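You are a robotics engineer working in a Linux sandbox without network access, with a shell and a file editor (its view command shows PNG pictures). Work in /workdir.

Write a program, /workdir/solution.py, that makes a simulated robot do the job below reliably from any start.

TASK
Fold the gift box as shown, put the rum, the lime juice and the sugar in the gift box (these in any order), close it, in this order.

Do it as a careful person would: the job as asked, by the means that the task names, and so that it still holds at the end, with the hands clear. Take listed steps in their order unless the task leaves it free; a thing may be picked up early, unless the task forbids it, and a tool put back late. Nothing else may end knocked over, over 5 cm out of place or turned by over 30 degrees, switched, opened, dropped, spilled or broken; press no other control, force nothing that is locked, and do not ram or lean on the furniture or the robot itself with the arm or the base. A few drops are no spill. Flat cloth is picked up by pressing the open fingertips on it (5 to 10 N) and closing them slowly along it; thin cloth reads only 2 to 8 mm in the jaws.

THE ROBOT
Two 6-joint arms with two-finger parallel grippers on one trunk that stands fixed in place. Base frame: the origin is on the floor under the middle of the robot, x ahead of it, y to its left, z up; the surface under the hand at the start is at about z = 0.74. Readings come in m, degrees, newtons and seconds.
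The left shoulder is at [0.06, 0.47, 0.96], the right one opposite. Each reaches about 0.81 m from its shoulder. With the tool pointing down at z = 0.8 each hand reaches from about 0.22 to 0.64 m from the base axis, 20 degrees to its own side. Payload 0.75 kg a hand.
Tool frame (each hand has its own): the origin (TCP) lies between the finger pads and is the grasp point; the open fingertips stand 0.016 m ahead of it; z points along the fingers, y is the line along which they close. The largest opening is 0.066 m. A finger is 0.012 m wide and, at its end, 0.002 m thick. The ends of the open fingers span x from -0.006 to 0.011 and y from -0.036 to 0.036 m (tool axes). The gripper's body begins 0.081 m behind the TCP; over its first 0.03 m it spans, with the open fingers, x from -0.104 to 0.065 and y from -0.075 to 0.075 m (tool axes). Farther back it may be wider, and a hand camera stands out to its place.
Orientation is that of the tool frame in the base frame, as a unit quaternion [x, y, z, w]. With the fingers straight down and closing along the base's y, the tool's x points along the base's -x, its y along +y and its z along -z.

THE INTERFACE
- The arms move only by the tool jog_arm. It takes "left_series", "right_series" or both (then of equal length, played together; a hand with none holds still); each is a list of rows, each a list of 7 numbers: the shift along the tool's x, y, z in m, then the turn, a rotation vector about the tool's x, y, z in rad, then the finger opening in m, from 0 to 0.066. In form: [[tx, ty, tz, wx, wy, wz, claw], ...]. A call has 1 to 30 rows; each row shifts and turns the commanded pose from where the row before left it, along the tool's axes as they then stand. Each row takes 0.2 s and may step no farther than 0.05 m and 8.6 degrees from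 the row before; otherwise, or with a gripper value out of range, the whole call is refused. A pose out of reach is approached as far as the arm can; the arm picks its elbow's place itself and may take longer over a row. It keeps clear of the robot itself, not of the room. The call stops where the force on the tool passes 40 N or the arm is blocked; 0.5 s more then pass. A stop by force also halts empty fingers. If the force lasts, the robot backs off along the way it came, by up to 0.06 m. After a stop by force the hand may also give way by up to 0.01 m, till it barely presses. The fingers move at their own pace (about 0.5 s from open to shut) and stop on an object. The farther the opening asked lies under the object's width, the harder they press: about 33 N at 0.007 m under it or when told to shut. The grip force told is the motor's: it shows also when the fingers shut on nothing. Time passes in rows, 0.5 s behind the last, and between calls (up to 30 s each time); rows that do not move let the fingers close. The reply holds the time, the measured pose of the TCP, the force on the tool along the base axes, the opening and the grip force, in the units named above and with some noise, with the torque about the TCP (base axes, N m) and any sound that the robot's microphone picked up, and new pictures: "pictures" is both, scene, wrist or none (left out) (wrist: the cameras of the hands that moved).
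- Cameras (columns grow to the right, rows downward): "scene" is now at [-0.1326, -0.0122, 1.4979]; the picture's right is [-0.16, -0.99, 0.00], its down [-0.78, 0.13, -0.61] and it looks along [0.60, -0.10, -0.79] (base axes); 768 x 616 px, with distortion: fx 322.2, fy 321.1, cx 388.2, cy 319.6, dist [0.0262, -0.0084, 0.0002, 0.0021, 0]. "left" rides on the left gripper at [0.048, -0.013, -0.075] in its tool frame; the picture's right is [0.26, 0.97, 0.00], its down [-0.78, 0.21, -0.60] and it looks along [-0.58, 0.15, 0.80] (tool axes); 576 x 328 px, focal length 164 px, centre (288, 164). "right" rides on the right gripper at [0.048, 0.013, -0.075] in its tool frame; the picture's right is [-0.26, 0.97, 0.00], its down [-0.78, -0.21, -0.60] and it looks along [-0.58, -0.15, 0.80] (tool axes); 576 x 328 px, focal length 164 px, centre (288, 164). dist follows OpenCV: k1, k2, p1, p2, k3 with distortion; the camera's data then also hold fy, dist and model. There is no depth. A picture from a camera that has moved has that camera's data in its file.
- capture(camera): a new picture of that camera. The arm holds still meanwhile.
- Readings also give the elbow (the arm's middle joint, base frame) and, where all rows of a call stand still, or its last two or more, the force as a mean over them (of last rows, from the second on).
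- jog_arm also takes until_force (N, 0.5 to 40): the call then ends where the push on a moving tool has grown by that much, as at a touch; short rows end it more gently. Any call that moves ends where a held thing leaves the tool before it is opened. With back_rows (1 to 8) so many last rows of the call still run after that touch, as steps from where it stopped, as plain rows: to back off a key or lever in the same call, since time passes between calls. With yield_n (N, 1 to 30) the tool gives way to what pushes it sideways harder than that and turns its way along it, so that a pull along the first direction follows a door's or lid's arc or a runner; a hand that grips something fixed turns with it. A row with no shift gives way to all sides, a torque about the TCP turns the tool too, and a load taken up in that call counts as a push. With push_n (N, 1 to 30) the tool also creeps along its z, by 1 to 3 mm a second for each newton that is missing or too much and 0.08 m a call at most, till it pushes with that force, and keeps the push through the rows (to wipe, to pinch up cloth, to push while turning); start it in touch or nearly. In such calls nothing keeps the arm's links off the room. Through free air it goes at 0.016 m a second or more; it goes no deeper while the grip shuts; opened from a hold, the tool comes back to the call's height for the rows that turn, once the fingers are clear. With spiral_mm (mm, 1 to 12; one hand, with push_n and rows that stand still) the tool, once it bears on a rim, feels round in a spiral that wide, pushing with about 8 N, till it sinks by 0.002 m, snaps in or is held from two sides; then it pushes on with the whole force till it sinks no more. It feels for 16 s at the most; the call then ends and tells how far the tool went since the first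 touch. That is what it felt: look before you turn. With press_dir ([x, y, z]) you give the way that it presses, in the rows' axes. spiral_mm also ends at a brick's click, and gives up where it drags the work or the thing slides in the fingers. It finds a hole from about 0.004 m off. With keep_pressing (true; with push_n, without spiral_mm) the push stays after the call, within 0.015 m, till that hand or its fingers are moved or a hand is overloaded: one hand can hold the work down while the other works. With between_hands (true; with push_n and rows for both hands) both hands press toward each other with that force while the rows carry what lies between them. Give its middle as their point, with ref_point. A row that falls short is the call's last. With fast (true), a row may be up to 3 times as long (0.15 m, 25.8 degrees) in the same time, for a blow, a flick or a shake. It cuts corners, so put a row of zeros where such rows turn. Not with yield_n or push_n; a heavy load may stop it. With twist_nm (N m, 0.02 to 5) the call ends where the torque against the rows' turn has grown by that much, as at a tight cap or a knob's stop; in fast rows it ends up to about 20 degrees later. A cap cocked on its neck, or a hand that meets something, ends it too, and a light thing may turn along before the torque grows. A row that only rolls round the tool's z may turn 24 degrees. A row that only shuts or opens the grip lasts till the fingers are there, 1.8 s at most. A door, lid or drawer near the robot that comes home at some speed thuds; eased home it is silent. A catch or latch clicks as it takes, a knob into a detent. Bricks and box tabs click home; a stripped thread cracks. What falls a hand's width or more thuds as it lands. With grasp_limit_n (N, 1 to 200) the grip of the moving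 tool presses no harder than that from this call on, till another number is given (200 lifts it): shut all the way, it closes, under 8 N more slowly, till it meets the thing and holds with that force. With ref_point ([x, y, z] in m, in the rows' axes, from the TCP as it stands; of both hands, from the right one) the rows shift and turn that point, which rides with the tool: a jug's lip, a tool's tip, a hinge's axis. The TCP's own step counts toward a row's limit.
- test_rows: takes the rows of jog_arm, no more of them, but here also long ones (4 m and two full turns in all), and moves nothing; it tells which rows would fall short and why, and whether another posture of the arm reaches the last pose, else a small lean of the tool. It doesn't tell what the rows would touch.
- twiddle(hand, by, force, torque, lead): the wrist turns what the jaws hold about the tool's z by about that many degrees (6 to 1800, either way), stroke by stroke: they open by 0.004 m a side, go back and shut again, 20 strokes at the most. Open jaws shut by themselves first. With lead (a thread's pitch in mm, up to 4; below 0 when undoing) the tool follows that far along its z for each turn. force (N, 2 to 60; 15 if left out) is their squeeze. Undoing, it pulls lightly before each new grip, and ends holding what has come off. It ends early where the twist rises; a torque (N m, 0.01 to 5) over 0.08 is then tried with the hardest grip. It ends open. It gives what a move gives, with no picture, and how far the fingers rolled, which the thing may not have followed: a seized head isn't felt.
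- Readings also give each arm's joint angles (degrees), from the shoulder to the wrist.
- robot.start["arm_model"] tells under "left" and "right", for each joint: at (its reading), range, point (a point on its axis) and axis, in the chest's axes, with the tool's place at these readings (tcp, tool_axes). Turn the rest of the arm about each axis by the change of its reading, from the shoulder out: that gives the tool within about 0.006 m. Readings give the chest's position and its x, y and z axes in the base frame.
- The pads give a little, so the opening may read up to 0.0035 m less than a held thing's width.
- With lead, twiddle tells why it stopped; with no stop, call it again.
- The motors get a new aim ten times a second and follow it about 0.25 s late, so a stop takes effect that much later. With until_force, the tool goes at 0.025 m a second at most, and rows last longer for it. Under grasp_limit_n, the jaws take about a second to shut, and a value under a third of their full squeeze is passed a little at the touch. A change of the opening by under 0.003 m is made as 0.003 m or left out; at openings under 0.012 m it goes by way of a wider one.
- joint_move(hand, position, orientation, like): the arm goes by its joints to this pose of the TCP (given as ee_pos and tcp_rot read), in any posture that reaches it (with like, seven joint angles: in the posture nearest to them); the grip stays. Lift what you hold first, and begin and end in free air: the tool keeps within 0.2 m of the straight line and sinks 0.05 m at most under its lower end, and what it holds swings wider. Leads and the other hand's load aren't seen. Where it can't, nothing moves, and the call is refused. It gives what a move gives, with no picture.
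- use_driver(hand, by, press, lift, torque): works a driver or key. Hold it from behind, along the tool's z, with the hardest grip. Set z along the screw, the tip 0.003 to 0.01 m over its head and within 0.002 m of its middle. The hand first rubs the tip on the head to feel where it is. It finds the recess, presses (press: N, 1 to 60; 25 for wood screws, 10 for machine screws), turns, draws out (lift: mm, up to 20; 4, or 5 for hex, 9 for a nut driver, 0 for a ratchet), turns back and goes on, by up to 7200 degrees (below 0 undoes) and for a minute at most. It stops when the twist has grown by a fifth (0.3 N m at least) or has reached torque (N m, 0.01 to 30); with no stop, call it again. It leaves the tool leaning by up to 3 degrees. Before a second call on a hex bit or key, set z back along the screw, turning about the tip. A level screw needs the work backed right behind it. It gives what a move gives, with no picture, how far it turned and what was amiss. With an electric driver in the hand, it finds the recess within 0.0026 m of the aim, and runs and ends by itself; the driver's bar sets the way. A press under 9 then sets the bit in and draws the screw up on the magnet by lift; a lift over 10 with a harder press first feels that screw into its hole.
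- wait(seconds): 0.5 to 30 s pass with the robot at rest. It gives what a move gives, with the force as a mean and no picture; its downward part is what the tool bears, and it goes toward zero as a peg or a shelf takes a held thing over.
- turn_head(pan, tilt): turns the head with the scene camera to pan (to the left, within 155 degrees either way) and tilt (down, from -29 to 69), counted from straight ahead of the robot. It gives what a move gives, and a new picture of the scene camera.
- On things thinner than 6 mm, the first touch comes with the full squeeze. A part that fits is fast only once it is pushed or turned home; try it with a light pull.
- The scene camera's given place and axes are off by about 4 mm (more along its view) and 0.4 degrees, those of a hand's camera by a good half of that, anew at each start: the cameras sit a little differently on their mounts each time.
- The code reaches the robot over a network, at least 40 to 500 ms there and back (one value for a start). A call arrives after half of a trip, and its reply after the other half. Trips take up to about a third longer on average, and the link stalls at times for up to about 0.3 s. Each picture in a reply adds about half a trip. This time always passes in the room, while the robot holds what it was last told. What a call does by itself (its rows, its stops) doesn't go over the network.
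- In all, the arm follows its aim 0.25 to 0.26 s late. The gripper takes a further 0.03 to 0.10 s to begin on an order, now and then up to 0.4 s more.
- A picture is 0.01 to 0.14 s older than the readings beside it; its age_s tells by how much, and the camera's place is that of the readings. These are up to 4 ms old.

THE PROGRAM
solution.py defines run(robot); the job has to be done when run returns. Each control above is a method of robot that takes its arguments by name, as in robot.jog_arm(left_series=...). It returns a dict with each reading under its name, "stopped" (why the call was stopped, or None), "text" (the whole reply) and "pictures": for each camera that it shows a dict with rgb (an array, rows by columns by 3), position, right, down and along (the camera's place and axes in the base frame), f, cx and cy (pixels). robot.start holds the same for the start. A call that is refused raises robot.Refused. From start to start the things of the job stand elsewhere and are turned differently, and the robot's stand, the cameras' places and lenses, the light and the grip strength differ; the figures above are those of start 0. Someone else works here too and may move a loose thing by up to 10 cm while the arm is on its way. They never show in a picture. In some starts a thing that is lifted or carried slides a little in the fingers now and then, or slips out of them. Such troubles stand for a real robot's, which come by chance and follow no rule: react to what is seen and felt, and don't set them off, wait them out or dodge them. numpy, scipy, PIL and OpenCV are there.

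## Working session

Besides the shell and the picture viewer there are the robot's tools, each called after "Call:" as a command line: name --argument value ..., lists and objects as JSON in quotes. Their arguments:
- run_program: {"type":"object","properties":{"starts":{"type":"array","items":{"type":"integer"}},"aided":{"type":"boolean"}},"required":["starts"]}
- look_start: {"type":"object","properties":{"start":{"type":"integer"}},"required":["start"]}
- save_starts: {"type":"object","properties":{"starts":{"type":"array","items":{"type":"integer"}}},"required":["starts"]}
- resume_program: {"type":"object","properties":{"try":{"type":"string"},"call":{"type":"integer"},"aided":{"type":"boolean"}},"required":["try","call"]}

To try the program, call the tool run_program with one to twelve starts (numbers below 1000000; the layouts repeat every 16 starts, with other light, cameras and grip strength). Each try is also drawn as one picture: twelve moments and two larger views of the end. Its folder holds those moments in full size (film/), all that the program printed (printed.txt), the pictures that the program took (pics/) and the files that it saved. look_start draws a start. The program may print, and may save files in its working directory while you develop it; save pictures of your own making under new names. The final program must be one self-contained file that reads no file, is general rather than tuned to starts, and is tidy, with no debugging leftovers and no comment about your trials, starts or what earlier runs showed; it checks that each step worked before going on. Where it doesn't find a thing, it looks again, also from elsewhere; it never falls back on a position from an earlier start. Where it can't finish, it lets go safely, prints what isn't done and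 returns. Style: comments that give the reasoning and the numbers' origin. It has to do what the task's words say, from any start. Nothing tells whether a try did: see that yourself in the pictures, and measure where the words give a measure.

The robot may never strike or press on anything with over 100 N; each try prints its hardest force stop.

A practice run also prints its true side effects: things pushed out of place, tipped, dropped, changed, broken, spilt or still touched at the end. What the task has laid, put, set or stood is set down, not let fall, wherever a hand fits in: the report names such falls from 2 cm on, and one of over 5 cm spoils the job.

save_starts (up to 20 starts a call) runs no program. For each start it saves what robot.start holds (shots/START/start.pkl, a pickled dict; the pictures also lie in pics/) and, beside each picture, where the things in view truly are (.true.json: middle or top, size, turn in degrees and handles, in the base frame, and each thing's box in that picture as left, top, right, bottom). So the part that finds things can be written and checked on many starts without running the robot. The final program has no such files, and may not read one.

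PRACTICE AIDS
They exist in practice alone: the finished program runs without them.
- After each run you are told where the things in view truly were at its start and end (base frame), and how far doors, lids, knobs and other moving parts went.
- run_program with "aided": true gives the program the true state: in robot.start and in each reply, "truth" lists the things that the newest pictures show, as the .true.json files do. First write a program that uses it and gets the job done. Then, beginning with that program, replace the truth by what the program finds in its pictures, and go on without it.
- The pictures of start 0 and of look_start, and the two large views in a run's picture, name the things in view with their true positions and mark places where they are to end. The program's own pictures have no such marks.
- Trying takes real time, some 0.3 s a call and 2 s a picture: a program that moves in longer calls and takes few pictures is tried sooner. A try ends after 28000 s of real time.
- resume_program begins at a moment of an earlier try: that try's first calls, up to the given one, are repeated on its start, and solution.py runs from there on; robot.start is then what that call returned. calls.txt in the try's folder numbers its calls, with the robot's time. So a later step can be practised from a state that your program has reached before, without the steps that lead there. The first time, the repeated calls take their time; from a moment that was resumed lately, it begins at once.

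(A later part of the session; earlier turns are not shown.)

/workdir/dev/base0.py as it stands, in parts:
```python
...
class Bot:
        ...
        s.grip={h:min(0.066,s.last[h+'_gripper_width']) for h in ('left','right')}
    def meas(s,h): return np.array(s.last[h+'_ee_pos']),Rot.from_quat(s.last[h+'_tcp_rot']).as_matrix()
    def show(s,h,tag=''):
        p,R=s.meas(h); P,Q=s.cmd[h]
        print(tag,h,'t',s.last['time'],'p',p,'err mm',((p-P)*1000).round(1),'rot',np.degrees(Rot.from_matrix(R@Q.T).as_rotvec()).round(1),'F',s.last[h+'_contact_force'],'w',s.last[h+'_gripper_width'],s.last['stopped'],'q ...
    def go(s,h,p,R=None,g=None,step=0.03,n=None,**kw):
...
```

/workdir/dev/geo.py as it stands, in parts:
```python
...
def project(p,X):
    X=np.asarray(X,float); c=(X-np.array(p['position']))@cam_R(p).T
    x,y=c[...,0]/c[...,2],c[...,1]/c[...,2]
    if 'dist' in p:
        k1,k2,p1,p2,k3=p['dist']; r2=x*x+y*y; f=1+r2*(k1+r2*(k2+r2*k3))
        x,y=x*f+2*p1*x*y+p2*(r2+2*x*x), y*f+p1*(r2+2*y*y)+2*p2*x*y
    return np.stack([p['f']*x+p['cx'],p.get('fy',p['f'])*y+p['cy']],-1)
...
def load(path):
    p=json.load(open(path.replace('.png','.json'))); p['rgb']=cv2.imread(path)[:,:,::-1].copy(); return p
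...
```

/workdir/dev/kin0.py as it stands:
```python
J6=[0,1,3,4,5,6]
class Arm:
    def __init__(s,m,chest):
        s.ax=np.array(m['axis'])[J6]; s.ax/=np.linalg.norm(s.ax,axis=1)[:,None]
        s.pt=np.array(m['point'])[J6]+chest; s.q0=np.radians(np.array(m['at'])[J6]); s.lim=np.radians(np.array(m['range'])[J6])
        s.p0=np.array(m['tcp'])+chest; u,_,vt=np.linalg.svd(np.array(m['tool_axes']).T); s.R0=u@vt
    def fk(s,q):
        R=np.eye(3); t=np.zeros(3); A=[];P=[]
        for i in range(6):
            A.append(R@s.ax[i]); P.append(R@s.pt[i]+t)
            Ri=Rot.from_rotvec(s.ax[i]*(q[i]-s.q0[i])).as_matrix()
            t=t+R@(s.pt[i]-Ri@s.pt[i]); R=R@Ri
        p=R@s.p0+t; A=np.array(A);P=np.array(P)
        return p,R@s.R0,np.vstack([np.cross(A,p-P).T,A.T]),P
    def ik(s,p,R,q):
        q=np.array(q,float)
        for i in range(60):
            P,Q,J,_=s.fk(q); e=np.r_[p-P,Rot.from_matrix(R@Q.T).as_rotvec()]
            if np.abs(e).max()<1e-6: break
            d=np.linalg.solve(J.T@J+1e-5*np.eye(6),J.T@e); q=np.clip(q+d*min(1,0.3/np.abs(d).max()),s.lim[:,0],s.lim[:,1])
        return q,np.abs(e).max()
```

View /tmp/a.png

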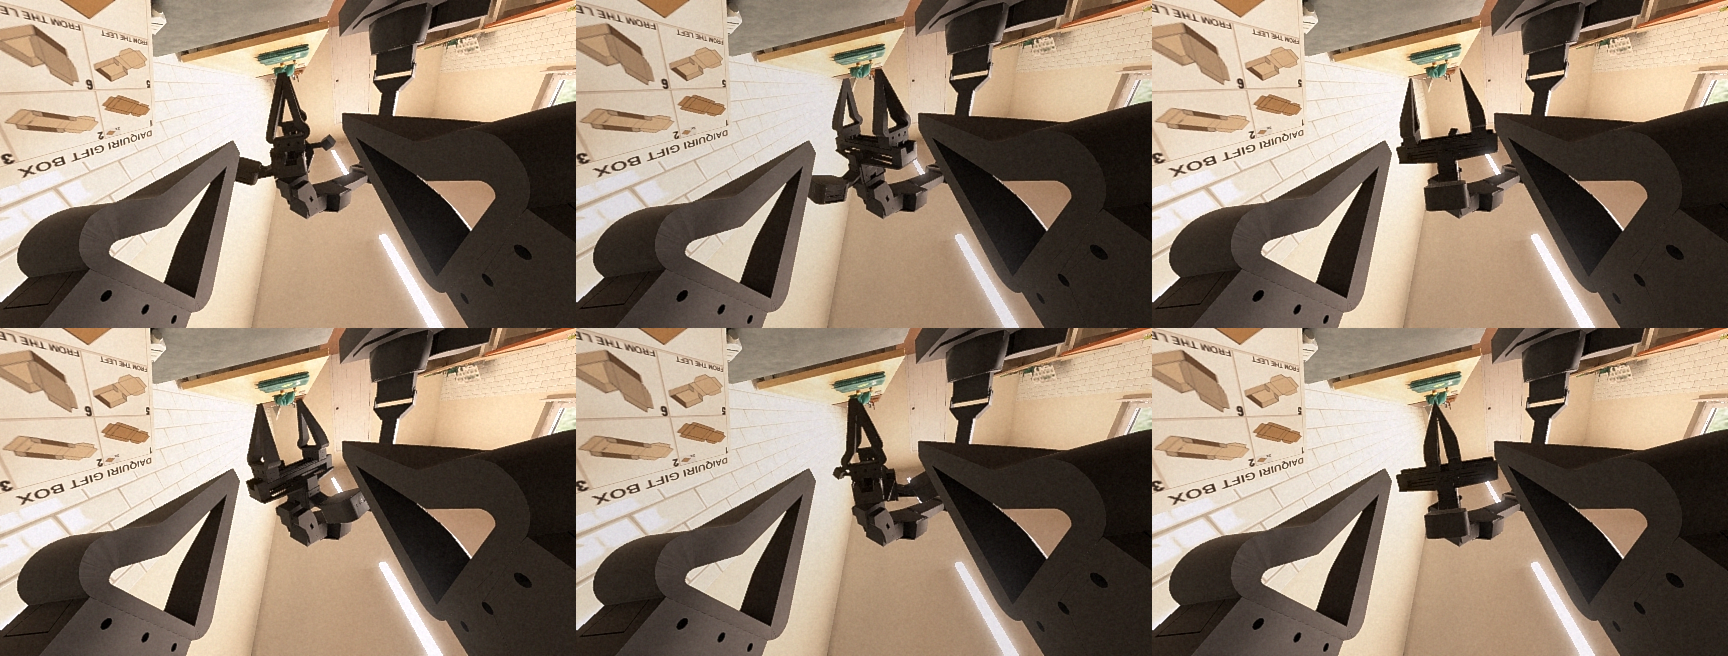

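```bash
cd /workdir/dev; python3 - <<'E'
from geo import *
from PIL import Image
exec(open('base0.py').read()); exec(open('kin0.py').read())
am,log=pickle.load(open('../runs/004_start9/log.pkl','rb'))
views=[l for l in log if l[0]=='view']
out=[]
for f,vi,ax in (('006',0,0),('011',2,1),('020',2,1)):
    p=load(f'../runs/004_start9/pics/{f}_right.png'); r=views[vi][2]
    P=np.array(r['left_ee_pos']);R=Rot.from_quat(r['left_tcp_rot']).as_matrix()
    s=3.0
    a,z=np.meshgrid(np.arange(-130,100,1/s)/1000,np.arange(-230,30,1/s)/1000)
    L=np.zeros(a.shape+(3,)); L[...,ax]=a; L[...,2]=z
    m=project(p,L@R.T+P).astype(np.float32)
    im=cv2.remap(p['rgb'],m[...,0],m[...,1],cv2.INTER_CUBIC)
    im=(255*(im/255.)**0.6).astype(np.uint8)
    for k in range(-120,100,20):
        x=int((k+130)*s); cv2.line(im,(x,0),(x,im.shape[0]),(255,0,0) if k==0 else (0,160,255),1); cv2.putText(im,str(k),(x,12),0,0.4,(255,0,0))
    for k in range(-220,30,20):
        y=int((k+230)*s); cv2.line(im,(0,y),(im.shape[1],y),(255,0,0) if k==0 else (0,160,255),1); cv2.putText(im,str(k),(0,y),0,0.4,(255,0,0))
    out.append(im)
Image.fromarray(np.hstack(out)).save('/tmp/a.png')
for h in ('left','right'):
    A=Arm(am[h],np.array([0,0,0.96]))
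    prev=None
    print(h)
    for tag,cmd,r in log:
        if tag not in(h,h+'s'): continue
        qm=np.radians(np.array(r[h+'_joint angles'])[J6])
        pm=np.array(r[h+'_ee_pos']);Rm=Rot.from_quat(r[h+'_tcp_rot']).as_matrix()
        qq,_=A.ik(pm,Rm,qm)
        qc,e=A.ik(*cmd[h],qm)
        J=A.fk(qm)[2]; tau=J.T@np.r_[r[h+'_contact_force'],r[h+'_wrist_torque']]
        if prev is not None and h=='left': 
            np.set_printoptions(precision=2,suppress=True,linewidth=220,formatter={'float':lambda x:'%6.2f'%x})
            if tag==h and np.random.rand()<0.5: continue
            print(tag[-1],np.degrees(qc-prev),np.degrees(qc-qq),tau,(1000*(pm-cmd[h][0])),'%.1f'%(1000*np.linalg.norm(A.fk(qm)[0]-pm)))
        prev=qc
E
```

```text
left
t [ 14.14 -12.34  -5.50 -78.68  23.25  63.96] [  0.21  -1.10  -0.52  -0.59   0.24   0.43] [ -0.07   2.68   1.76   0.51  -0.13   0.05] [ -2.14   2.87 -11.71] 0.5
t [ -1.68   1.46  13.30  25.37 -10.04 -32.74] [ -0.01   0.98   0.32   0.26   0.01  -0.33] [  0.47  -1.80  -2.16  -0.06  -0.53  -0.03] [  3.07  -3.06   7.62] 0.7
t [  4.08  -0.01 -13.99   8.84   9.94   1.04] [ -0.04   0.91  -0.78   0.89  -0.09  -0.37] [ -0.28   0.82   3.68  -0.14   1.87  -0.08] [ -0.70   4.39   2.43] 0.4
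t [-24.28   3.45  -5.68   8.72   4.95 -28.77] [ -0.18   1.03  -0.96   0.21   0.48  -0.30] [  0.34   0.80   3.50  -0.07   1.80  -0.02] [ -2.97   1.00   2.83] 0.3
t [  7.57   5.53   1.74   3.61  -7.04  24.68] [  0.43   0.80   0.41  -0.55  -0.37   1.21] [ -0.33  -1.85  -1.82  -0.07  -0.37  -0.07] [  3.52  -0.44   8.07] 0.4
t [  7.21  -1.70   8.39  -8.52  -1.03 -12.74] [  0.13   1.08  -0.76  -0.06   0.31   0.23] [ -0.00   0.43   3.35  -0.00   1.73  -0.00] [ -0.76   1.82   4.12] 0.4
t [ -1.85   2.41  -5.03   7.34 -22.27  12.50] [ -0.15   0.93  -0.68   1.00  -0.36  -0.65] [  0.25   0.15   3.14  -0.14   1.69  -0.10] [ -2.98   2.57   3.17] 0.3
t [ -5.30 -15.90  15.03  -6.69  11.89   6.62] [ -0.08  -0.79   0.18  -0.08   0.35   0.24] [  0.29   0.12  -3.27   0.03  -2.02  -0.05] [  0.55  -1.25  -3.89] 0.6
t [  1.95  10.23 -21.34  -3.27  10.54  -3.67] [  0.15   0.85  -0.69  -0.42  -0.02   0.32] [  0.48   0.66   3.68   0.10   2.03  -0.04] [ -2.37   2.29   2.77] 0.5
t [ -7.59  -9.66  11.04  22.36  -3.29 -14.52] [ -0.11  -1.09   0.50   0.22  -0.51  -0.24] [  0.20   0.05  -3.23   0.33  -1.69  -0.05] [ -0.04  -0.94  -5.75] 0.2
t [ 11.26  29.22 -47.35 -19.77  42.35  -4.75] [  0.14   0.94  -1.06  -0.07   0.53  -0.29] [  0.02   1.45   4.11   0.07   2.66   0.05] [ -0.95   2.34   2.76] 0.8
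t [-13.99 -20.46  45.87  20.23 -44.30   0.07] [ -0.20  -1.26   0.75   0.11  -0.59  -0.01] [ -0.67   0.27  -3.34   0.12  -1.95  -0.02] [ -0.29  -1.98  -6.00] 0.2
t [ 30.02  -1.76   7.03 -63.81   5.11  62.54] [  0.29   0.84   0.27  -0.09   0.28   0.22] [ -0.26  -1.32  -1.52  -0.33  -0.35   0.06] [  2.76  -2.17   6.77] 0.5
t [ -6.21   1.54   5.94  20.47 -10.78  -9.37] [ -0.15   1.01   0.63   0.41  -0.69  -0.06] [  0.17  -1.64  -2.09  -0.22  -0.54  -0.01] [  3.40  -3.71   8.88] 0.3
t [ -5.41  -6.19  11.46  -4.68 -19.91   4.69] [ -0.05  -0.86   0.53  -0.49  -0.51   0.55] [  0.14   0.15  -2.84  -0.06  -1.15   0.04] [  0.27  -0.16  -3.60] 0.4
t [  2.57  -6.65 -12.55  20.03   7.02 -41.27] [ -0.02  -0.83  -0.73   1.20  -0.02  -1.21] [  0.03   2.64   2.10  -0.03   0.51  -0.08] [ -2.06   4.50 -10.47] 0.7
t [-13.91   9.33  -4.68   5.70  14.56   1.28] [ -0.18   1.12   0.39  -0.36  -0.45   0.83] [ -0.09  -1.87  -1.85  -0.11  -0.39  -0.06] [  1.12  -3.29   9.27] 0.5
s [  1.46   3.57 -12.77  25.40  -4.97 -30.64] [ -0.13   0.92  -0.55   0.29  -0.62  -0.36] [  1.23   0.91   3.95  -0.21   1.91  -0.05] [ -4.36   1.68   3.13] 0.6
s [ -0.37   0.51  -0.76   0.15   0.36  -0.38] [ -0.07   0.71  -0.42   0.22  -0.54  -0.34] [  0.88   0.51   3.39  -0.17   1.66  -0.01] [ -3.36   1.48   2.43] 0.2
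s [ -0.36   0.51  -0.77   0.14   0.36  -0.37] [ -0.01   0.97  -0.65   0.18  -0.48  -0.24] [  0.61   0.13   3.25  -0.26   1.65  -0.06] [ -3.76   2.38   3.33] 0.3
s [ -0.36   0.52  -0.78   0.12   0.36  -0.35] [ -0.09   0.91  -0.60   0.24  -0.45  -0.36] [  0.75   1.11   3.97  -0.30   1.86  -0.04] [ -3.86   1.78   3.23] 0.8
s [ -0.35   0.52  -0.78   0.11   0.37  -0.33] [ -0.09   0.74  -0.45   0.24  -0.54  -0.37] [  1.22   0.34   3.45  -0.16   1.81  -0.05] [ -3.56   1.38   2.63] 0.7
s [ -0.35   0.52  -0.79   0.10   0.37  -0.31] [ -0.14   0.69  -0.44   0.25  -0.48  -0.42] [  0.70   0.49   3.54  -0.27   1.76  -0.05] [ -3.66   0.98   2.33] 0.6
s [ -0.34   0.53  -0.80   0.09   0.38  -0.30] [ -0.05   0.85  -0.54   0.00  -0.46  -0.15] [  0.65   0.63   3.75  -0.28   1.86  -0.03] [ -3.66   1.38   3.33] 0.6
s [ -0.34   0.53  -0.81   0.08   0.38  -0.28] [  0.05   0.62  -0.43   0.06  -0.49  -0.09] [  1.04   0.65   3.75  -0.23   1.92  -0.03] [ -2.76   1.88   1.93] 0.4
s [  0.34  -0.53   0.81  -0.08  -0.38   0.28] [  0.21   0.12   0.42   0.17  -0.87  -0.12] [  0.04  -0.75  -1.33   0.15  -0.40   0.00] [  0.54   0.88   2.33] 0.5
s [  0.34  -0.53   0.80  -0.09  -0.38   0.30] [  0.29  -0.44   0.66  -0.30  -0.98   0.42] [ -1.16  -0.56  -2.46   0.08  -1.24   0.04] [  1.14   0.18  -0.87] 0.5
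s [  0.35  -0.52   0.79  -0.10  -0.37   0.31] [  0.21  -0.96   0.74   0.07  -0.96  -0.06] [ -0.83   0.19  -2.79   0.21  -1.49   0.08] [  1.04   0.18  -5.17] 0.8
s [  0.35  -0.52   0.78  -0.11  -0.37   0.33] [  0.24  -1.39   0.59  -0.25  -0.90   0.23] [ -1.19   0.90  -2.99   0.12  -1.79   0.05] [  0.24   0.48  -9.47] 0.2
s [  0.36  -0.52   0.78  -0.12  -0.36   0.35] [  0.16  -1.33   0.52  -0.01  -0.75   0.00] [ -1.33   0.52  -3.17   0.12  -1.85   0.06] [  0.14   0.38  -9.27] 0.4
s [  0.36  -0.51   0.77  -0.14  -0.36   0.37] [  0.23  -1.44   0.66  -0.06  -0.81   0.10] [ -1.19   0.50  -3.38   0.13  -1.94   0.02] [  0.94   0.38  -9.27] 0.1
s [  0.37  -0.51   0.76  -0.15  -0.36   0.38] [  0.23  -1.30   0.49  -0.11  -0.78   0.14] [ -0.86   0.53  -3.07   0.13  -1.71   0.01] [  0.34   0.78  -9.07] 0.5
s [  0.38  -0.51   0.75  -0.16  -0.35   0.40] [  0.24  -1.30   0.67  -0.00  -0.95   0.02] [ -0.49   0.62  -2.82   0.20  -1.54   0.03] [  0.74   0.48  -8.17] 0.3
s [ -0.47  -0.41   0.59   0.57  -0.00  -0.93] [ -0.10  -1.33   0.66   0.27  -0.93  -0.42] [ -0.16   0.43  -3.30   0.22  -1.73  -0.03] [ -1.06  -1.22  -8.57] 0.5
s [ -0.48  -0.40   0.58   0.57   0.01  -0.94] [ -0.07  -1.11   0.48   0.49  -0.88  -0.43] [  0.01   0.32  -3.32   0.24  -1.70  -0.06] [ -1.26  -0.22  -7.87] 0.5
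s [ -0.49  -0.40   0.57   0.57   0.02  -0.94] [ -0.09  -1.27   0.57   0.30  -0.93  -0.32] [  0.02   0.31  -3.20   0.27  -1.57  -0.02] [ -1.36  -0.92  -8.47] 0.6
s [ -0.49  -0.39   0.57   0.57   0.03  -0.94] [ -0.13  -1.20   0.61   0.45  -0.86  -0.57] [ -0.18   0.62  -2.74   0.15  -1.54  -0.07] [ -1.06  -1.12  -7.67] 0.5
s [ -0.50  -0.39   0.56   0.57   0.04  -0.95] [ -0.06  -1.17   0.55   0.11  -0.76  -0.18] [ -0.14   0.27  -3.23   0.22  -1.72  -0.06] [ -0.76  -1.12  -7.27] 0.4
s [ -0.51  -0.38   0.55   0.56   0.05  -0.95] [ -0.01  -1.20   0.52   0.05  -0.72  -0.07] [ -0.54   0.48  -3.23   0.15  -1.85  -0.04] [ -0.56  -0.82  -7.57] 0.4
s [ -0.51  -0.38   0.54   0.56   0.06  -0.95] [ -0.27  -1.12   0.62   0.74  -0.73  -1.04] [ -0.45   0.88  -2.86   0.09  -1.79  -0.08] [ -1.16  -1.82  -6.77] 0.5
s [ -0.52  -0.37   0.53   0.56   0.07  -0.95] [ -0.13  -1.16   0.49   0.19  -0.57  -0.27] [  0.10   0.34  -3.30   0.30  -1.83  -0.04] [ -0.76  -1.42  -7.17] 0.4
s [  0.52   0.37  -0.53  -0.56  -0.07   0.95] [  0.14  -0.57  -0.17  -0.03  -0.59   0.02] [ -0.72   1.85   0.79  -0.16  -0.21   0.06] [ -2.26   1.88  -6.47] 0.3
s [  0.51   0.38  -0.54  -0.56  -0.06   0.95] [  0.33  -0.23  -0.48  -0.18  -0.70   0.29] [  0.24   2.28   3.18  -0.27   1.08   0.01] [ -2.86   3.78  -5.67] 0.6
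s [  0.51   0.38  -0.55  -0.56  -0.05   0.95] [  0.43   0.17  -0.47  -0.30  -0.88   0.45] [  0.19   1.65   3.42  -0.23   1.41   0.06] [ -2.66   4.18  -2.57] 0.2
s [  0.50   0.39  -0.56  -0.57  -0.04   0.95] [  0.22   0.52  -0.55  -0.06  -0.81   0.08] [  0.28   1.54   3.65  -0.29   1.67   0.01] [ -3.56   3.38  -0.27] 0.5
s [  0.49   0.39  -0.57  -0.57  -0.03   0.94] [  0.20   0.97  -0.59   0.14  -0.93  -0.11] [  0.14   0.68   3.28  -0.20   1.65   0.06] [ -3.86   3.68   2.83] 0.4
s [  0.49   0.40  -0.57  -0.57  -0.02   0.94] [  0.33   0.91  -0.60  -0.29  -0.82   0.38] [ -0.01   0.48   3.24  -0.20   1.64   0.07] [ -3.06   3.88   2.73] 0.3
s [  0.48   0.40  -0.58  -0.57  -0.01   0.94] [  0.34   0.89  -0.52  -0.27  -0.88   0.36] [  0.47   0.51   3.40  -0.18   1.80   0.03] [ -2.76   3.78   3.03] 0.3
s [  0.47   0.41  -0.59  -0.57   0.00   0.93] [  0.28   0.98  -0.67  -0.07  -0.79   0.17] [  0.50   0.35   3.39  -0.17   1.90   0.02] [ -3.26   4.18   2.83] 0.9
s [ -0.00  -0.38  -0.33  -0.52   0.65   0.59] [  0.30   0.51  -0.45  -0.28  -0.57   0.43] [ -0.31   0.52   3.21  -0.27   1.42   0.06] [ -1.86   3.28   0.73] 0.5
s [ -0.00  -0.37  -0.34  -0.50   0.65   0.57] [  0.09   0.20  -0.52   0.20  -0.39  -0.16] [ -0.18   1.34   3.29  -0.29   1.30   0.02] [ -2.66   2.88  -2.37] 0.5
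s [ -0.00  -0.36  -0.35  -0.47   0.65   0.55] [  0.14  -0.18  -0.75  -0.23  -0.30   0.30] [ -0.50   1.88   3.00  -0.31   1.00   0.05] [ -3.46   3.38  -6.57] 0.3
s [ -0.00  -0.36  -0.36  -0.45   0.66   0.53] [  0.15  -0.52  -0.61  -0.10  -0.34   0.18] [ -0.19   2.30   2.98  -0.24   0.93   0.06] [ -2.96   3.28  -8.77] 0.3
s [ -0.00  -0.35  -0.37  -0.44   0.66   0.51] [  0.11  -0.86  -0.45   0.05  -0.64   0.06] [  0.19   3.03   3.04  -0.22   0.84   0.01] [ -3.36   3.08 -11.17] 0.5
s [ -0.00  -0.34  -0.38  -0.42   0.66   0.49] [  0.14  -1.17  -0.48  -0.18  -0.57   0.31] [ -0.33   3.08   2.50  -0.30   0.45   0.02] [ -3.26   2.98 -13.67] 0.5
s [ -0.00  -0.33  -0.39  -0.40   0.67   0.48] [  0.15  -1.20  -0.46  -0.12  -0.54   0.12] [ -0.23   3.10   2.84  -0.28   0.68   0.03] [ -2.96   2.98 -13.87] 0.5
s [ -0.00  -0.32  -0.40  -0.38   0.67   0.46] [  0.11  -1.18  -0.62  -0.17  -0.40   0.15] [  0.36   3.18   2.76  -0.12   0.68   0.06] [ -3.36   2.98 -14.47] 0.4
s [  0.00   0.32   0.40   0.38  -0.67  -0.46] [  0.14  -0.90  -0.11  -0.01  -1.02  -0.07] [  0.29   2.06   1.84  -0.18   0.71  -0.05] [ -2.76   2.38  -9.87] 0.4
s [  0.00   0.33   0.39   0.40  -0.67  -0.48] [  0.11  -0.52   0.23   0.15  -0.87  -0.18] [  0.41   0.33  -0.54   0.07  -0.18  -0.03] [ -0.96   1.08  -4.37] 0.4
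s [  0.00   0.34   0.38   0.42  -0.66  -0.49] [  0.06  -0.17   0.58   0.35  -0.94  -0.42] [  0.02  -0.56  -2.36   0.14  -1.01  -0.06] [  0.24  -0.02   0.63] 0.4
s [  0.00   0.35   0.37   0.44  -0.66  -0.51] [  0.08   0.17   0.43   0.43  -0.77  -0.40] [ -0.07  -1.42  -2.71   0.15  -1.03  -0.06] [  0.34   0.38   2.73] 0.4
s [  0.00   0.36   0.36   0.45  -0.66  -0.53] [  0.14   0.49   0.61   0.23  -1.01  -0.26] [ -0.37  -2.08  -2.54   0.11  -0.80  -0.04] [  0.64  -0.02   6.33] 0.4
s [  0.00   0.36   0.35   0.47  -0.65  -0.55] [  0.08   0.86   0.36   0.10  -0.76  -0.15] [ -0.27  -2.29  -2.68   0.13  -0.82  -0.05] [  0.04  -0.12   8.33] 0.4
s [  0.00   0.37   0.34   0.50  -0.65  -0.57] [  0.12   0.91   0.49   0.17  -0.97  -0.11] [  0.15  -2.14  -2.38   0.22  -0.64  -0.02] [  0.34  -0.12   9.23] 0.3
s [  0.00   0.38   0.33   0.52  -0.65  -0.59] [  0.12   0.91   0.51   0.25  -0.96  -0.29] [ -0.21  -1.63  -1.89   0.03  -0.55  -0.10] [  0.54  -0.22   9.33] 0.1
right
```

View /tmp/a.png

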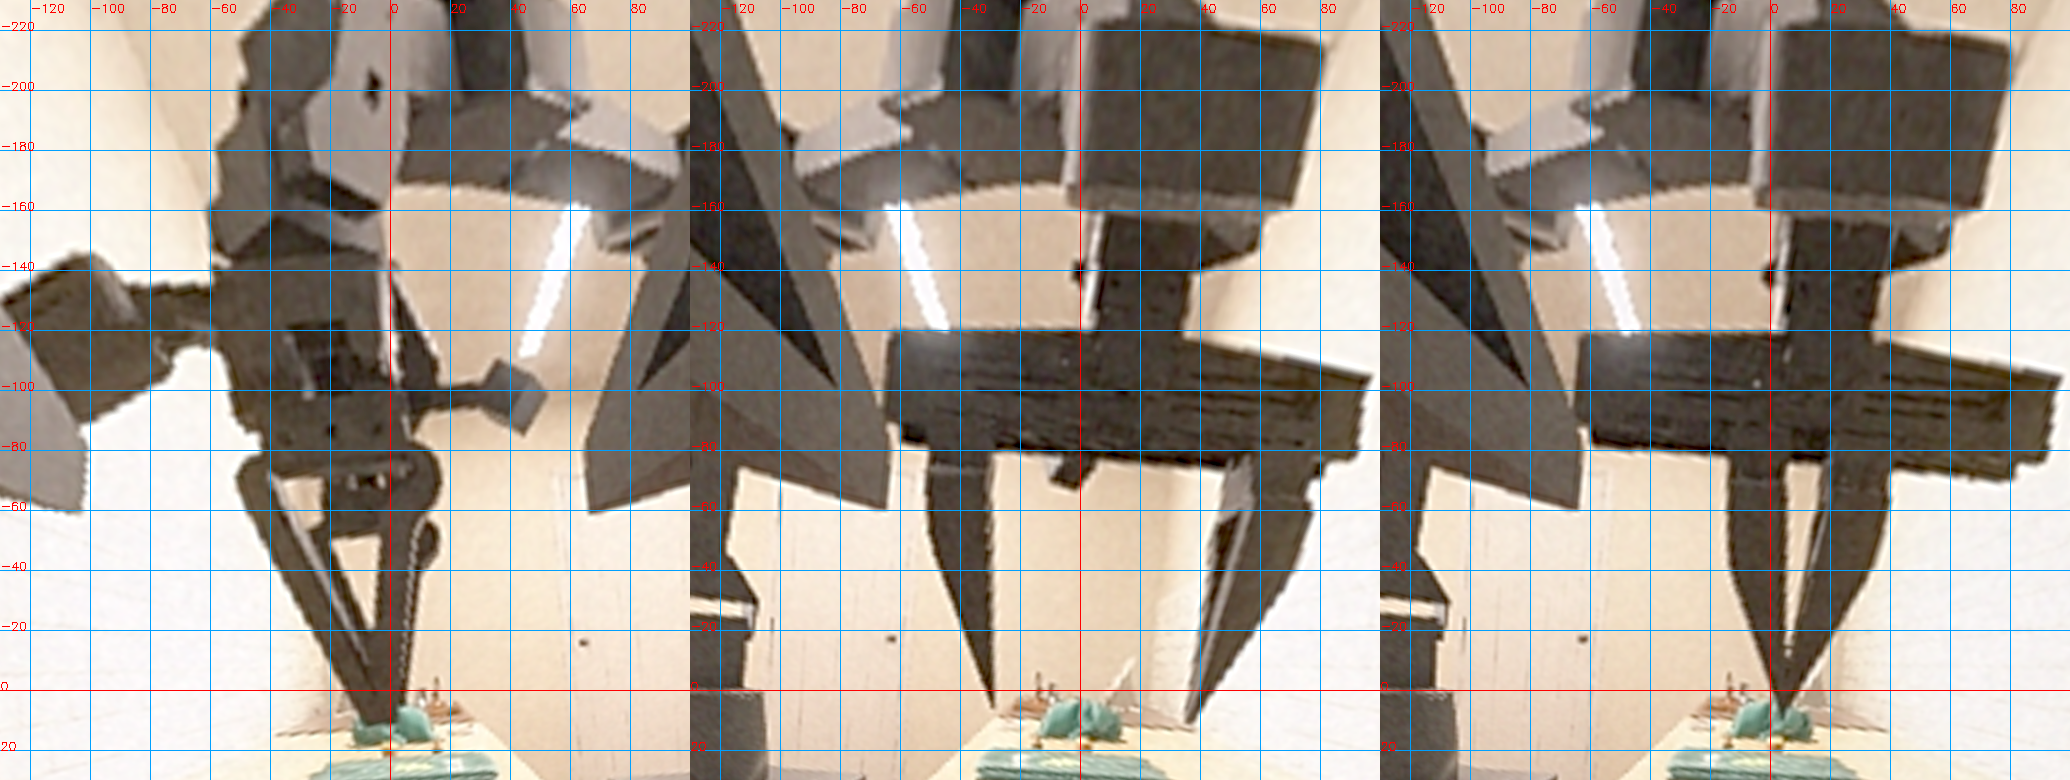

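```bash
cd /workdir; cat > dev/motion.py <<'E'
import numpy as np
import cv2
from scipy.spatial.transform import Rotation

HANDS = ("left", "right")
TABLE = 0.74
TIP = 0.016
OPEN = 0.066


def turn(vec):
    """Rotation matrix of a rotation vector."""
    return cv2.Rodrigues(np.asarray(vec, float))[0]


def turn_between(a, b):
    """Rotation vector (outer axes) that takes orientation a to orientation b."""
    return Rotation.from_matrix(b @ a.T).as_rotvec()


def unit(v):
    v = np.asarray(v, float)
    return v / np.linalg.norm(v)


def frame(rot=np.eye(3), pos=(0, 0, 0)):
    m = np.eye(4)
    m[:3, :3], m[:3, 3] = rot, pos
    return m


def inverse(m):
    return frame(m[:3, :3].T, -m[:3, :3].T @ m[:3, 3])


def apply(m, points):
    return np.asarray(points, float) @ m[:3, :3].T + m[:3, 3]


def blend(a, b, s):
    return frame(turn(s * turn_between(a[:3, :3], b[:3, :3])) @ a[:3, :3], a[:3, 3] + s * (b[:3, 3] - a[:3, 3]))


def gap(a, b):
    return np.linalg.norm(a[:3, 3] - b[:3, 3]), np.degrees(np.linalg.norm(turn_between(a[:3, :3], b[:3, :3])))


TO_TIP = frame(pos=(0, 0, TIP))
MOVING = [0, 1, 3, 4, 5, 6]


class Arm:
    """Kinematics of one arm; all poses are those of the point between the fingertips."""

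    def __init__(self, name, start):
        self.name = name
        model, chest = start["arm_model"][name], np.array(start["chest position"])
        self.axes = np.array([unit(model["axis"][j]) for j in MOVING])
        self.points = np.array(model["point"])[MOVING] + chest
        self.q0 = np.radians(model["at"])[MOVING]
        self.limits = np.radians(model["range"])[MOVING]
        u, _, vt = np.linalg.svd(np.array(model["tool_axes"]).T)
        self.home = frame(u @ vt, np.array(model["tcp"]) + chest) @ TO_TIP
        self.band = np.radians([[-0.15, -1.15, -0.6, -0.2, -0.5, -0.2], [0.2, 0.95, 0.55, 0.2, 0.3, 0.2]])
        self.read(start)
        self.command = self.pose.copy()
        self.aim = self.pose.copy()
        self.opening = float(np.clip(self.width, 0, OPEN))

    def read(self, reply):
        n = self.name
        self.pose = frame(Rotation.from_quat(reply[n + "_tcp_rot"]).as_matrix(), reply[n + "_ee_pos"]) @ TO_TIP
        self.q = np.radians(reply[n + "_joint angles"])[MOVING]
        self.width = reply[n + "_gripper_width"]
        self.force = np.array(reply[n + "_contact_force"])

    def forward(self, q):
        rot, pos, axes, points = np.eye(3), np.zeros(3), [], []
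        for axis, point, angle in zip(self.axes, self.points, q - self.q0):
            axes.append(rot @ axis)
            points.append(rot @ point + pos)
            step = turn(axis * angle)
            pos = pos + rot @ (point - step @ point)
            rot = rot @ step
        pose, axes, points = frame(rot, pos) @ self.home, np.array(axes), np.array(points)
        return pose, np.vstack([np.cross(axes, pose[:3, 3] - points).T, axes.T]), points

    def solve(self, pose, q, rounds=40):
        for _ in range(rounds):
            now, jac, _ = self.forward(q)
            miss = np.r_[pose[:3, 3] - now[:3, 3], cv2.Rodrigues(pose[:3, :3] @ now[:3, :3].T)[0].ravel()]
            if np.abs(miss).max() < 2e-5:
                break
            step = np.linalg.solve(jac.T @ jac + 1e-5 * np.eye(6), jac.T @ miss)
            q = np.clip(q + step * min(1, 0.3 / np.abs(step).max()), *self.limits.T)
        return q, np.abs(miss).max()

    def lead(self, poses):
        """Commands that make the joints follow these poses in spite of their dry friction."""
        q = self.solve(self.aim, self.q)[0]
        here = self.solve(self.pose, self.q)[0]
        ahead = np.clip(self.solve(self.command, self.q)[0] - q, *self.band)
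        commands = []
        for pose in poses:
            new = self.solve(pose, q)[0]
            ahead = np.clip(ahead + 12 * (new - q), *self.band)
            twist = self.forward(new)[1] @ ahead
            commands.append(frame(turn(twist[3:]) @ pose[:3, :3], pose[:3, 3] + twist[:3]))
            q = new
        return commands

    def rows(self, commands, openings):
        rows, last = [], self.command @ inverse(TO_TIP)
        for command, opening in zip(commands, openings):
            now = command @ inverse(TO_TIP)
            step = inverse(last) @ now
            rows.append([*map(float, step[:3, 3]), *map(float, Rotation.from_matrix(step[:3, :3]).as_rotvec()), float(opening)])
            last = now
        return rows


def sample(start, waypoints, step, step_deg=6.0):
    poses = []
    for end in waypoints:
        dist, angle = gap(start, end)
        n = max(1, int(np.ceil(max(dist / step, angle / step_deg) - 1e-6)))
        poses += [blend(start, end, (i + 1) / n) for i in range(n)]
        start = end
    return poses


class Body:
    def __init__(self, robot):
        self.robot = robot
        self.reply = robot.start
        self.arms = {h: Arm(h, robot.start) for h in HANDS}

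    def take(self, reply):
        self.reply = reply
        for arm in self.arms.values():
            arm.read(reply)
        return reply

    def move(self, hand, waypoints, step=0.02, opening=None, **options):
        arm = self.arms[hand]
        poses = sample(arm.aim, waypoints, step)
        if opening is not None:
            arm.opening = opening
        commands = arm.lead(poses)
        for i in range(0, len(poses), 30):
            part = commands[i:i + 30]
            self.take(self.robot.jog_arm(**{hand + "_series": arm.rows(part, [arm.opening] * len(part))}, **options))
            arm.command, arm.aim = part[-1], poses[i + len(part) - 1]
            if self.reply["stopped"]:
                print("stopped:", self.reply["stopped"])
                arm.command, arm.aim = arm.pose.copy(), arm.pose.copy()
                break
        return self.reply
E
cat > dev/dbg.py <<'E'

np.set_printoptions(precision=1,suppress=True,linewidth=200)
SHORT={'front wall':'FW','wall top':'WT','inner wall':'IW','left front ear':'LFE','right front ear':'RFE','left back ear':'LBE','right back ear':'RBE','lid flap':'FL','left side':'LS','right side':'RS','left lid wing':'LW','right lid wing':'RW','lid':'LID','back wall':'BW'}
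def tr(reply):
    t=reply.get('truth') or []
    if isinstance(t,dict): t=t['things']
    return {x['name']:x for x in t}
def true_box(T):
    b=T['gift box']; a=np.radians((b['yaw']+360)%360-180)
    return frame(turn([0,0,a]),[b['centre'][0],b['centre'][1],TABLE])
def state(reply):
    T=tr(reply); b=T.get('gift box',{})
    return 'box %s %s t%s '%(b.get('centre'),b.get('yaw'),b.get('tilt'))+' '.join('%s%d'%(s,T['gift box '+n]['now']) for n,s in SHORT.items() if 'gift box '+n in T and abs(T['gift box '+n]['now'])>0.5)
def tool(lean_u,lean_v,az):
    """orientation: wrist leans by these degrees toward +u, +v; tool y (closing) points toward azimuth az"""
    z=-unit([np.tan(np.radians(lean_u)),np.tan(np.radians(lean_v)),1])
    y=np.array([np.cos(np.radians(az)),np.sin(np.radians(az)),0]); y=unit(y-z*(y@z))
    return np.c_[np.cross(y,z),y,z]
def at(B,p,R): return B@frame(R,np.array(p)/1000)
def show(b,h,B,tag=''):
    a=b.arms[h]; print(tag,h[0],'aim',apply(inverse(B),a.aim[:3,3])*1000,'is',apply(inverse(B),a.pose[:3,3])*1000,'F',a.force@B[:3,:3],'q',np.degrees(a.q).round(0).astype(int))
def snap(b,tag=''):
    r=b.take(b.robot.capture(camera='scene')); print(tag,state(r)); return r
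E
cat dev/motion.py dev/dbg.py > solution.py; cat >> solution.py <<'E'
def run(robot):
    b=Body(robot); B=true_box(tr(robot.start))
    RH=tool(-10,-25,170); 
    b.move('right',[at(B,[0,-50,120],RH),at(B,[0,-50,20],RH)],opening=0); show(b,'right',B)
    for z in (10,5,0,-5,-10,-15):
        b.move('right',[at(B,[0,-50,z],RH)],0.005); show(b,'right',B)
    RL=tool(-20,25,0)
    b.move('left',[at(B,[-160,40,120],RL),at(B,[-160,40,15],RL)],opening=0); show(b,'left',B)
    b.move('left',[at(B,[-160,40,-4],RL)],0.005); show(b,'left',B)
    b.move('left',[at(B,[-150,40,-3],RL)],0.003); show(b,'left',B)
    b.move('left',[at(B,[-138,40,-3],RL)],0.003,pictures='wrist'); show(b,'left',B)
    def arc(t,r): return [-91.5-r*np.cos(np.radians(t)),40,1.5+r*np.sin(np.radians(t))]
    for t0,t1 in ((0,15),(15,30),(30,60),(60,90)):
        b.move('left',[at(B,arc(t,45),RL) for t in np.arange(t0,t1+1,5)],0.004,pictures='wrist'); show(b,'left',B); snap(b)
    for t in (60,90,110,60,130,60):
        b.move('left',[at(B,arc(t,40 if t>60 else 75),RL)],0.008); show(b,'left',B); snap(b)
    b.move('left',[at(B,[-160,40,120],RL)]); snap(b)
    robot.wait(seconds=20); snap(b)
E
```

```text
(no output)
```

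Call:
run_program --starts '[9]' --aided true

```text
start 9: the program crashed; ended at 21 s after 13 calls; force stops 0; side effects: kit box is still touched; picture: runs/005_start9/film.png
truly, at the start (base frame, m): gift box middle [0.406, 0.096, 0.741], turned 180.0 degrees; rum middle [0.667, 0.404, 0.751], turned 123.0 degrees; gift box inside top [0.405, 0.094, 0.743], turned 180.0 degrees; lime juice middle [0.609, -0.444, 0.75], turned 69.0 degrees; sugar middle [0.325, -0.393, 0.751], turned -136.0 degrees; gift box front wall middle [0.406, 0.219, 0.741], turned to -0.0 degrees (shut 90.0, open 0.0); gift box wall top middle [0.407, 0.249, 0.741], turned to -0.0 degrees (shut 90.0, open 0.0); gift box right front ear middle [0.288, 0.219, 0.741], turned to -0.0 degrees (shut 90.0, open 0.0); gift box inner wall middle [0.407, 0.278, 0.741], turned to -0.0 degrees (shut 90.0, open 0.0); gift box right side middle [0.287, 0.097, 0.741], turned to 0.0 degrees (shut 90.0, open 0.0); gift box left front ear middle [0.524, 0.217, 0.741], turned to -0.0 degrees (shut 90.0, open 0.0); gift box right lid wing middle [0.296, -0.148, 0.741], turned to 0.0 degrees (shut 90.0, open 0.0); gift box left side middle [0.524, 0.095, 0.741], turned to 0.0 degrees (shut 90.0, open 0.0); gift box lid middle [0.404, -0.145, 0.741], turned to 0.0 degrees (shut 90.0, open 0.0); gift box right back ear middle [0.287, -0.026, 0.741], turned to 0.0 degrees (shut 90.0, open 0.0); gift box back wall middle [0.405, -0.027, 0.741], turned to -0.0 degrees (shut 90.0, open 0.0)
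truly, at the end (base frame, m): gift box middle [0.414, 0.107, 0.741], turned 179.0 degrees; rum middle [0.667, 0.404, 0.751], turned 123.0 degrees; gift box inside top [0.414, 0.106, 0.743], turned 179.0 degrees; lime juice middle [0.609, -0.444, 0.75], turned 69.0 degrees; sugar middle [0.325, -0.393, 0.751], turned -136.0 degrees; gift box back wall middle [0.413, -0.016, 0.742], turned to 0.1 degrees (shut 90.0, open 0.0); gift box right side middle [0.296, 0.109, 0.742], turned to 0.1 degrees (shut 90.0, open 0.0); gift box right front ear middle [0.297, 0.231, 0.742], turned to -0.0 degrees (shut 90.0, open 0.0); gift box right back ear middle [0.295, -0.014, 0.742], turned to 0.1 degrees (shut 90.0, open 0.0); gift box left side middle [0.532, 0.106, 0.742], turned to 0.1 degrees (shut 90.0, open 0.0); gift box left back ear middle [0.531, -0.016, 0.742], turned to 0.0 degrees (shut 90.0, open 0.0); gift box front wall middle [0.415, 0.231, 0.742], turned to 0.2 degrees (shut 90.0, open 0.0); gift box lid middle [0.411, -0.134, 0.742], turned to -0.1 degrees (shut 90.0, open 0.0); gift box wall top middle [0.416, 0.261, 0.742], turned to 0.0 degrees (shut 90.0, open 0.0); gift box right lid wing middle [0.303, -0.136, 0.742], turned to 0.0 degrees (shut 90.0, open 0.0); gift box left front ear middle [0.533, 0.229, 0.742], turned to -0.0 degrees (shut 90.0, open 0.0)
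truly, parts that move: gift box front wall turns from 90 (shut) to 0 (open) degrees: -0 at the start, -0 to 0.2 on the way, 0.2 at the end; gift box wall top turns from 90 (shut) to 0 (open) degrees: -0 at the start, -0 to -0 on the way, 0 at the end; gift box right front ear turns from 90 (shut) to 0 (open) degrees: -0 at the start, -0 to -0 on the way, -0 at the end; gift box inner wall turns from 90 (shut) to 0 (open) degrees: -0 at the start, -0 to -0 on the way, 0 at the end; gift box right side turns from 90 (shut) to 0 (open) degrees: 0 at the start, 0 to 0.1 on the way, 0.1 at the end; gift box left front ear turns from 90 (shut) to 0 (open) degrees: -0 at the start, -0 to -0 on the way, -0 at the end; gift box right lid wing turns from 90 (shut) to 0 (open) degrees: 0 at the start, 0 to 0 on the way, 0 at the end; gift box left side turns from 90 (shut) to 0 (open) degrees: 0 at the start, 0 to 0.1 on the way, 0.1 at the end
 r aim [  0. -50.  20.] is [  0.1 -51.8  15.7] F [1.9 3.7 3.7] q [ 54  51  70  12  35 -34]
 r aim [  0. -50.  10.] is [  0.7 -50.    8.1] F [ -8.6 -11.    5.2] q [ 54  52  70  13  34 -34]
 r aim [  0. -50.   5.] is [  1.8 -48.8   8. ] F [ -9.5 -11.8   7.7] q [ 54  52  70  13  33 -35]
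 r aim [  0. -50.   0.] is [  3.3 -46.5   8. ] F [-10.5 -12.7  13.1] q [ 54  52  69  13  33 -35]
 r aim [  0. -50.  -5.] is [  4.8 -44.4   8. ] F [-10.3 -12.7  14.7] q [ 54  53  69  13  32 -35]
 r aim [  0. -50. -10.] is [  5.8 -42.8   7.8] F [-10.1 -12.7  17.7] q [ 54  53  69  14  32 -35]
 r aim [  0. -50. -15.] is [  7.4 -41.    7.9] F [-10.6 -14.7  20. ] q [ 54  53  68  14  31 -35]
 l aim [-160.   40.   15.] is [-160.4   39.4   78.3] F [-0.4 -2.6  2.8] q [ 64   8 136 -50   8  26]
 l aim [-160.   40.   -4.] is [-160.5   39.5   59.2] F [ 1.  -0.8  1.1] q [ 65  12 137 -81   6  58]
 l aim [-150.   40.   -3.] is [-156.3   47.4   53.8] F [-4.4  6.1  3.4] q [ 63  12 137 -66   6  41]
 l aim [-138.   40.   -3.] is [-144.3   46.9   54.1] F [-4.6  6.7  3.4] q [ 61  13 136 -56   5  29]
 l aim [-135.    40.    13.1] is [-141.1   46.8   70.1] F [ 3.9 -3.2 -4.8] q [ 60  10 135 -30   7   2]
Traceback (most recent call last):
  File "solution.py", line 195, in run
    b.move('left',[at(B,arc(t,45),RL) for t in np.arange(t0,t1+1,5)],0.004,pictures='wrist'); show(b,'left',B); snap(b)
                                                                                                                ~~~~^^^
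  File "solution.py", line 181, in snap
    r=b.take(b.robot.capture(camera='scene')); print(tag,state(r)); return r
  File "solution.py", line 141, in take
    arm.read(reply)
    ~~~~~~~~^^^^^^^
  File "solution.py", line 72, in read
    self.pose = frame(Rotation.from_quat(reply[n + "_tcp_rot"]).as_matrix(), reply[n + "_ee_pos"]) @ TO_TIP
                                         ~~~~~^^^^^^^^^^^^^^^^
KeyError: 'left_tcp_rot'
```

```bash
cd /workdir; python3 - <<'E'
s=open('dev/dbg.py').read()
s=s.replace("r=b.take(b.robot.capture(camera='scene'))","r=b.robot.capture(camera='scene')")
open('dev/dbg.py','w').write(s)
E
cat dev/motion.py dev/dbg.py > solution.py; cat >> solution.py <<'E'
def extra(r):
    return [l for l in r['text'].split('\n') if not l.startswith(('left_','right_','time','chest','head'))]
def run(robot):
    b=Body(robot); B=true_box(tr(robot.start))
    RL=tool(-20,25,0)
    a=b.arms['left']
    b.move('left',[at(B,[-160,40,120],RL)],opening=0); show(b,'left',B); print(extra(b.reply))
    c=a.lead(sample(a.aim,[at(B,[-160,40,15],RL)],0.02))
    r=robot.test_rows(left_series=a.rows(c,[0]*len(c))); print({k:v for k,v in r.items() if k!='truth'})
    b.move('left',[at(B,[-160,40,15],RL)],opening=0,pictures='scene'); show(b,'left',B); print(extra(b.reply)); print(b.reply.keys())
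    r=robot.capture(camera='left'); print(r.keys(),r['text'])
E
```

```text
(no output)
```

Call:
run_program --starts '[9]' --aided true

```text
start 9: the program ran to its end; ended at 6 s after 4 calls; force stops 0; side effects: none; picture: runs/006_start9/film.png
truly, at the start (base frame, m): gift box middle [0.406, 0.096, 0.741], turned 180.0 degrees; rum middle [0.667, 0.404, 0.751], turned 123.0 degrees; gift box inside top [0.405, 0.094, 0.743], turned 180.0 degrees; lime juice middle [0.609, -0.444, 0.75], turned 69.0 degrees; sugar middle [0.325, -0.393, 0.751], turned -136.0 degrees; gift box front wall middle [0.406, 0.219, 0.741], turned to -0.0 degrees (shut 90.0, open 0.0); gift box wall top middle [0.407, 0.249, 0.741], turned to -0.0 degrees (shut 90.0, open 0.0); gift box right front ear middle [0.288, 0.219, 0.741], turned to -0.0 degrees (shut 90.0, open 0.0); gift box inner wall middle [0.407, 0.278, 0.741], turned to -0.0 degrees (shut 90.0, open 0.0); gift box right side middle [0.287, 0.097, 0.741], turned to 0.0 degrees (shut 90.0, open 0.0); gift box left front ear middle [0.524, 0.217, 0.741], turned to -0.0 degrees (shut 90.0, open 0.0); gift box right lid wing middle [0.296, -0.148, 0.741], turned to 0.0 degrees (shut 90.0, open 0.0); gift box left side middle [0.524, 0.095, 0.741], turned to 0.0 degrees (shut 90.0, open 0.0); gift box lid middle [0.404, -0.145, 0.741], turned to 0.0 degrees (shut 90.0, open 0.0); gift box right back ear middle [0.287, -0.026, 0.741], turned to 0.0 degrees (shut 90.0, open 0.0); gift box back wall middle [0.405, -0.027, 0.741], turned to -0.0 degrees (shut 90.0, open 0.0)
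truly, at the end (base frame, m): gift box middle [0.406, 0.096, 0.741], turned 180.0 degrees; rum middle [0.667, 0.404, 0.751], turned 123.0 degrees; gift box inside top [0.405, 0.094, 0.743], turned 180.0 degrees; lime juice middle [0.609, -0.444, 0.75], turned 69.0 degrees; sugar middle [0.325, -0.393, 0.751], turned -136.0 degrees; gift box right side middle [0.287, 0.097, 0.741], turned to 0.0 degrees (shut 90.0, open 0.0); gift box right front ear middle [0.288, 0.219, 0.741], turned to -0.0 degrees (shut 90.0, open 0.0); gift box front wall middle [0.406, 0.219, 0.741], turned to -0.0 degrees (shut 90.0, open 0.0); gift box right back ear middle [0.287, -0.026, 0.741], turned to 0.0 degrees (shut 90.0, open 0.0); gift box wall top middle [0.407, 0.249, 0.741], turned to -0.0 degrees (shut 90.0, open 0.0); gift box inner wall middle [0.407, 0.278, 0.741], turned to -0.0 degrees (shut 90.0, open 0.0); gift box back wall middle [0.405, -0.027, 0.741], turned to -0.0 degrees (shut 90.0, open 0.0); gift box left side middle [0.524, 0.095, 0.741], turned to 0.0 degrees (shut 90.0, open 0.0); gift box left front ear middle [0.524, 0.217, 0.741], turned to -0.0 degrees (shut 90.0, open 0.0); gift box right lid wing middle [0.296, -0.148, 0.741], turned to 0.0 degrees (shut 90.0, open 0.0); gift box lid middle [0.404, -0.145, 0.741], turned to 0.0 degrees (shut 90.0, open 0.0)
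truly, parts that move: gift box front wall turns from 90 (shut) to 0 (open) degrees: -0 at the start, -0 to -0 on the way, -0 at the end; gift box wall top turns from 90 (shut) to 0 (open) degrees: -0 at the start, -0 to -0 on the way, -0 at the end; gift box right front ear turns from 90 (shut) to 0 (open) degrees: -0 at the start, -0 to -0 on the way, -0 at the end; gift box inner wall turns from 90 (shut) to 0 (open) degrees: -0 at the start, -0 to -0 on the way, -0 at the end; gift box right side turns from 90 (shut) to 0 (open) degrees: 0 at the start, 0 to 0 on the way, 0 at the end; gift box left front ear turns from 90 (shut) to 0 (open) degrees: -0 at the start, -0 to -0 on the way, -0 at the end; gift box right lid wing turns from 90 (shut) to 0 (open) degrees: 0 at the start, 0 to 0 on the way, 0 at the end; gift box left side turns from 90 (shut) to 0 (open) degrees: 0 at the start, 0 to 0 on the way, 0 at the end
 l aim [-160.   40.  120.] is [-159.8   40.6  120.5] F [ 1.2 -1.6  5.2] q [ 65   1 135 -25  16   1]
["left joints allow a turn about the tool's z of: [170.0, -170.0]"]
{'stopped': None, 'text': "left hand would fall short: row 5, 6 (row 5: the arm would meet the robot's body; short by 0.016 m and 1.0 degrees; no clear posture reaches the last pose from here; it does with the tool turned by [0.0, 27.0, -13.0] degrees about the base axes)", 'left hand would fall short': "row 5, 6 (row 5: the arm would meet the robot's body; short by 0.016 m and 1.0 degrees; no clear posture reaches the last pose from here; it does with the tool turned by [0.0, 27.0, -13.0] degrees about the base axes)", 'pictures': {}}
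 l aim [-160.   40.   15.] is [-161.    40.2   48.3] F [ 0.5 -0.7  1.8] q [ 65  14 137 -99   7  76]
["left hand out of reach, approached as far as the arm can: row 5 (row 5: the arm would meet the robot's body; short by 0.016 m and 1.0 degrees)", "left joints allow a turn about the tool's z of: [0.0, -30.0]"]
dict_keys(['stopped', 'text', 'time', 'left_ee_pos', 'left_tcp_rot', 'left_contact_force', 'left_wrist_torque', 'left_gripper_width', 'left_grasp_force', 'left_joint angles', 'left_elbow', 'left hand out of reach, approached as far as the arm can', 'right_ee_pos', 'right_tcp_rot', 'right_contact_force', 'right_wrist_torque', 'right_gripper_width', 'right_grasp_force', 'right_joint angles', 'right_elbow', "left joints allow a turn about the tool's z of", 'chest position', 'chest axes', 'head pan, tilt', 'truth', 'pictures'])
dict_keys(['stopped', 'text', 'taken', 'truth', 'pictures']) taken
```

```bash
cd /workdir/dev; python3 - <<'E'
from geo import *
from PIL import Image
out=[]
for i in range(16):
    p=start(i)['pictures']['scene']
    s=0.003
    y,x=np.meshgrid(np.arange(0.66,-0.66,-s),np.arange(0.9,0.1,-s))
    m=project(p,np.stack([x,y,np.full(x.shape,0.741)],-1)).astype(np.float32)
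    im=cv2.remap(p['rgb'],m[...,0],m[...,1],cv2.INTER_LINEAR)
    for k in np.arange(0.2,0.9,0.1):
        r=int((0.9-k)/s); im[r,::3]=(255,0,0); cv2.putText(im,'%.1f'%k,(0,r),0,0.35,(255,0,0))
    for k in np.arange(-0.6,0.61,0.2):
        c=int((0.66-k)/s); im[::3,c]=(0,0,255)
    cv2.putText(im,str(i),(400,20),0,0.7,(255,0,0),2)
    out.append(im)
Image.fromarray(np.vstack([np.hstack(out[k*4:k*4+4]) for k in range(4)])).save('/tmp/a.png')
E
```

```text
(no output)
```

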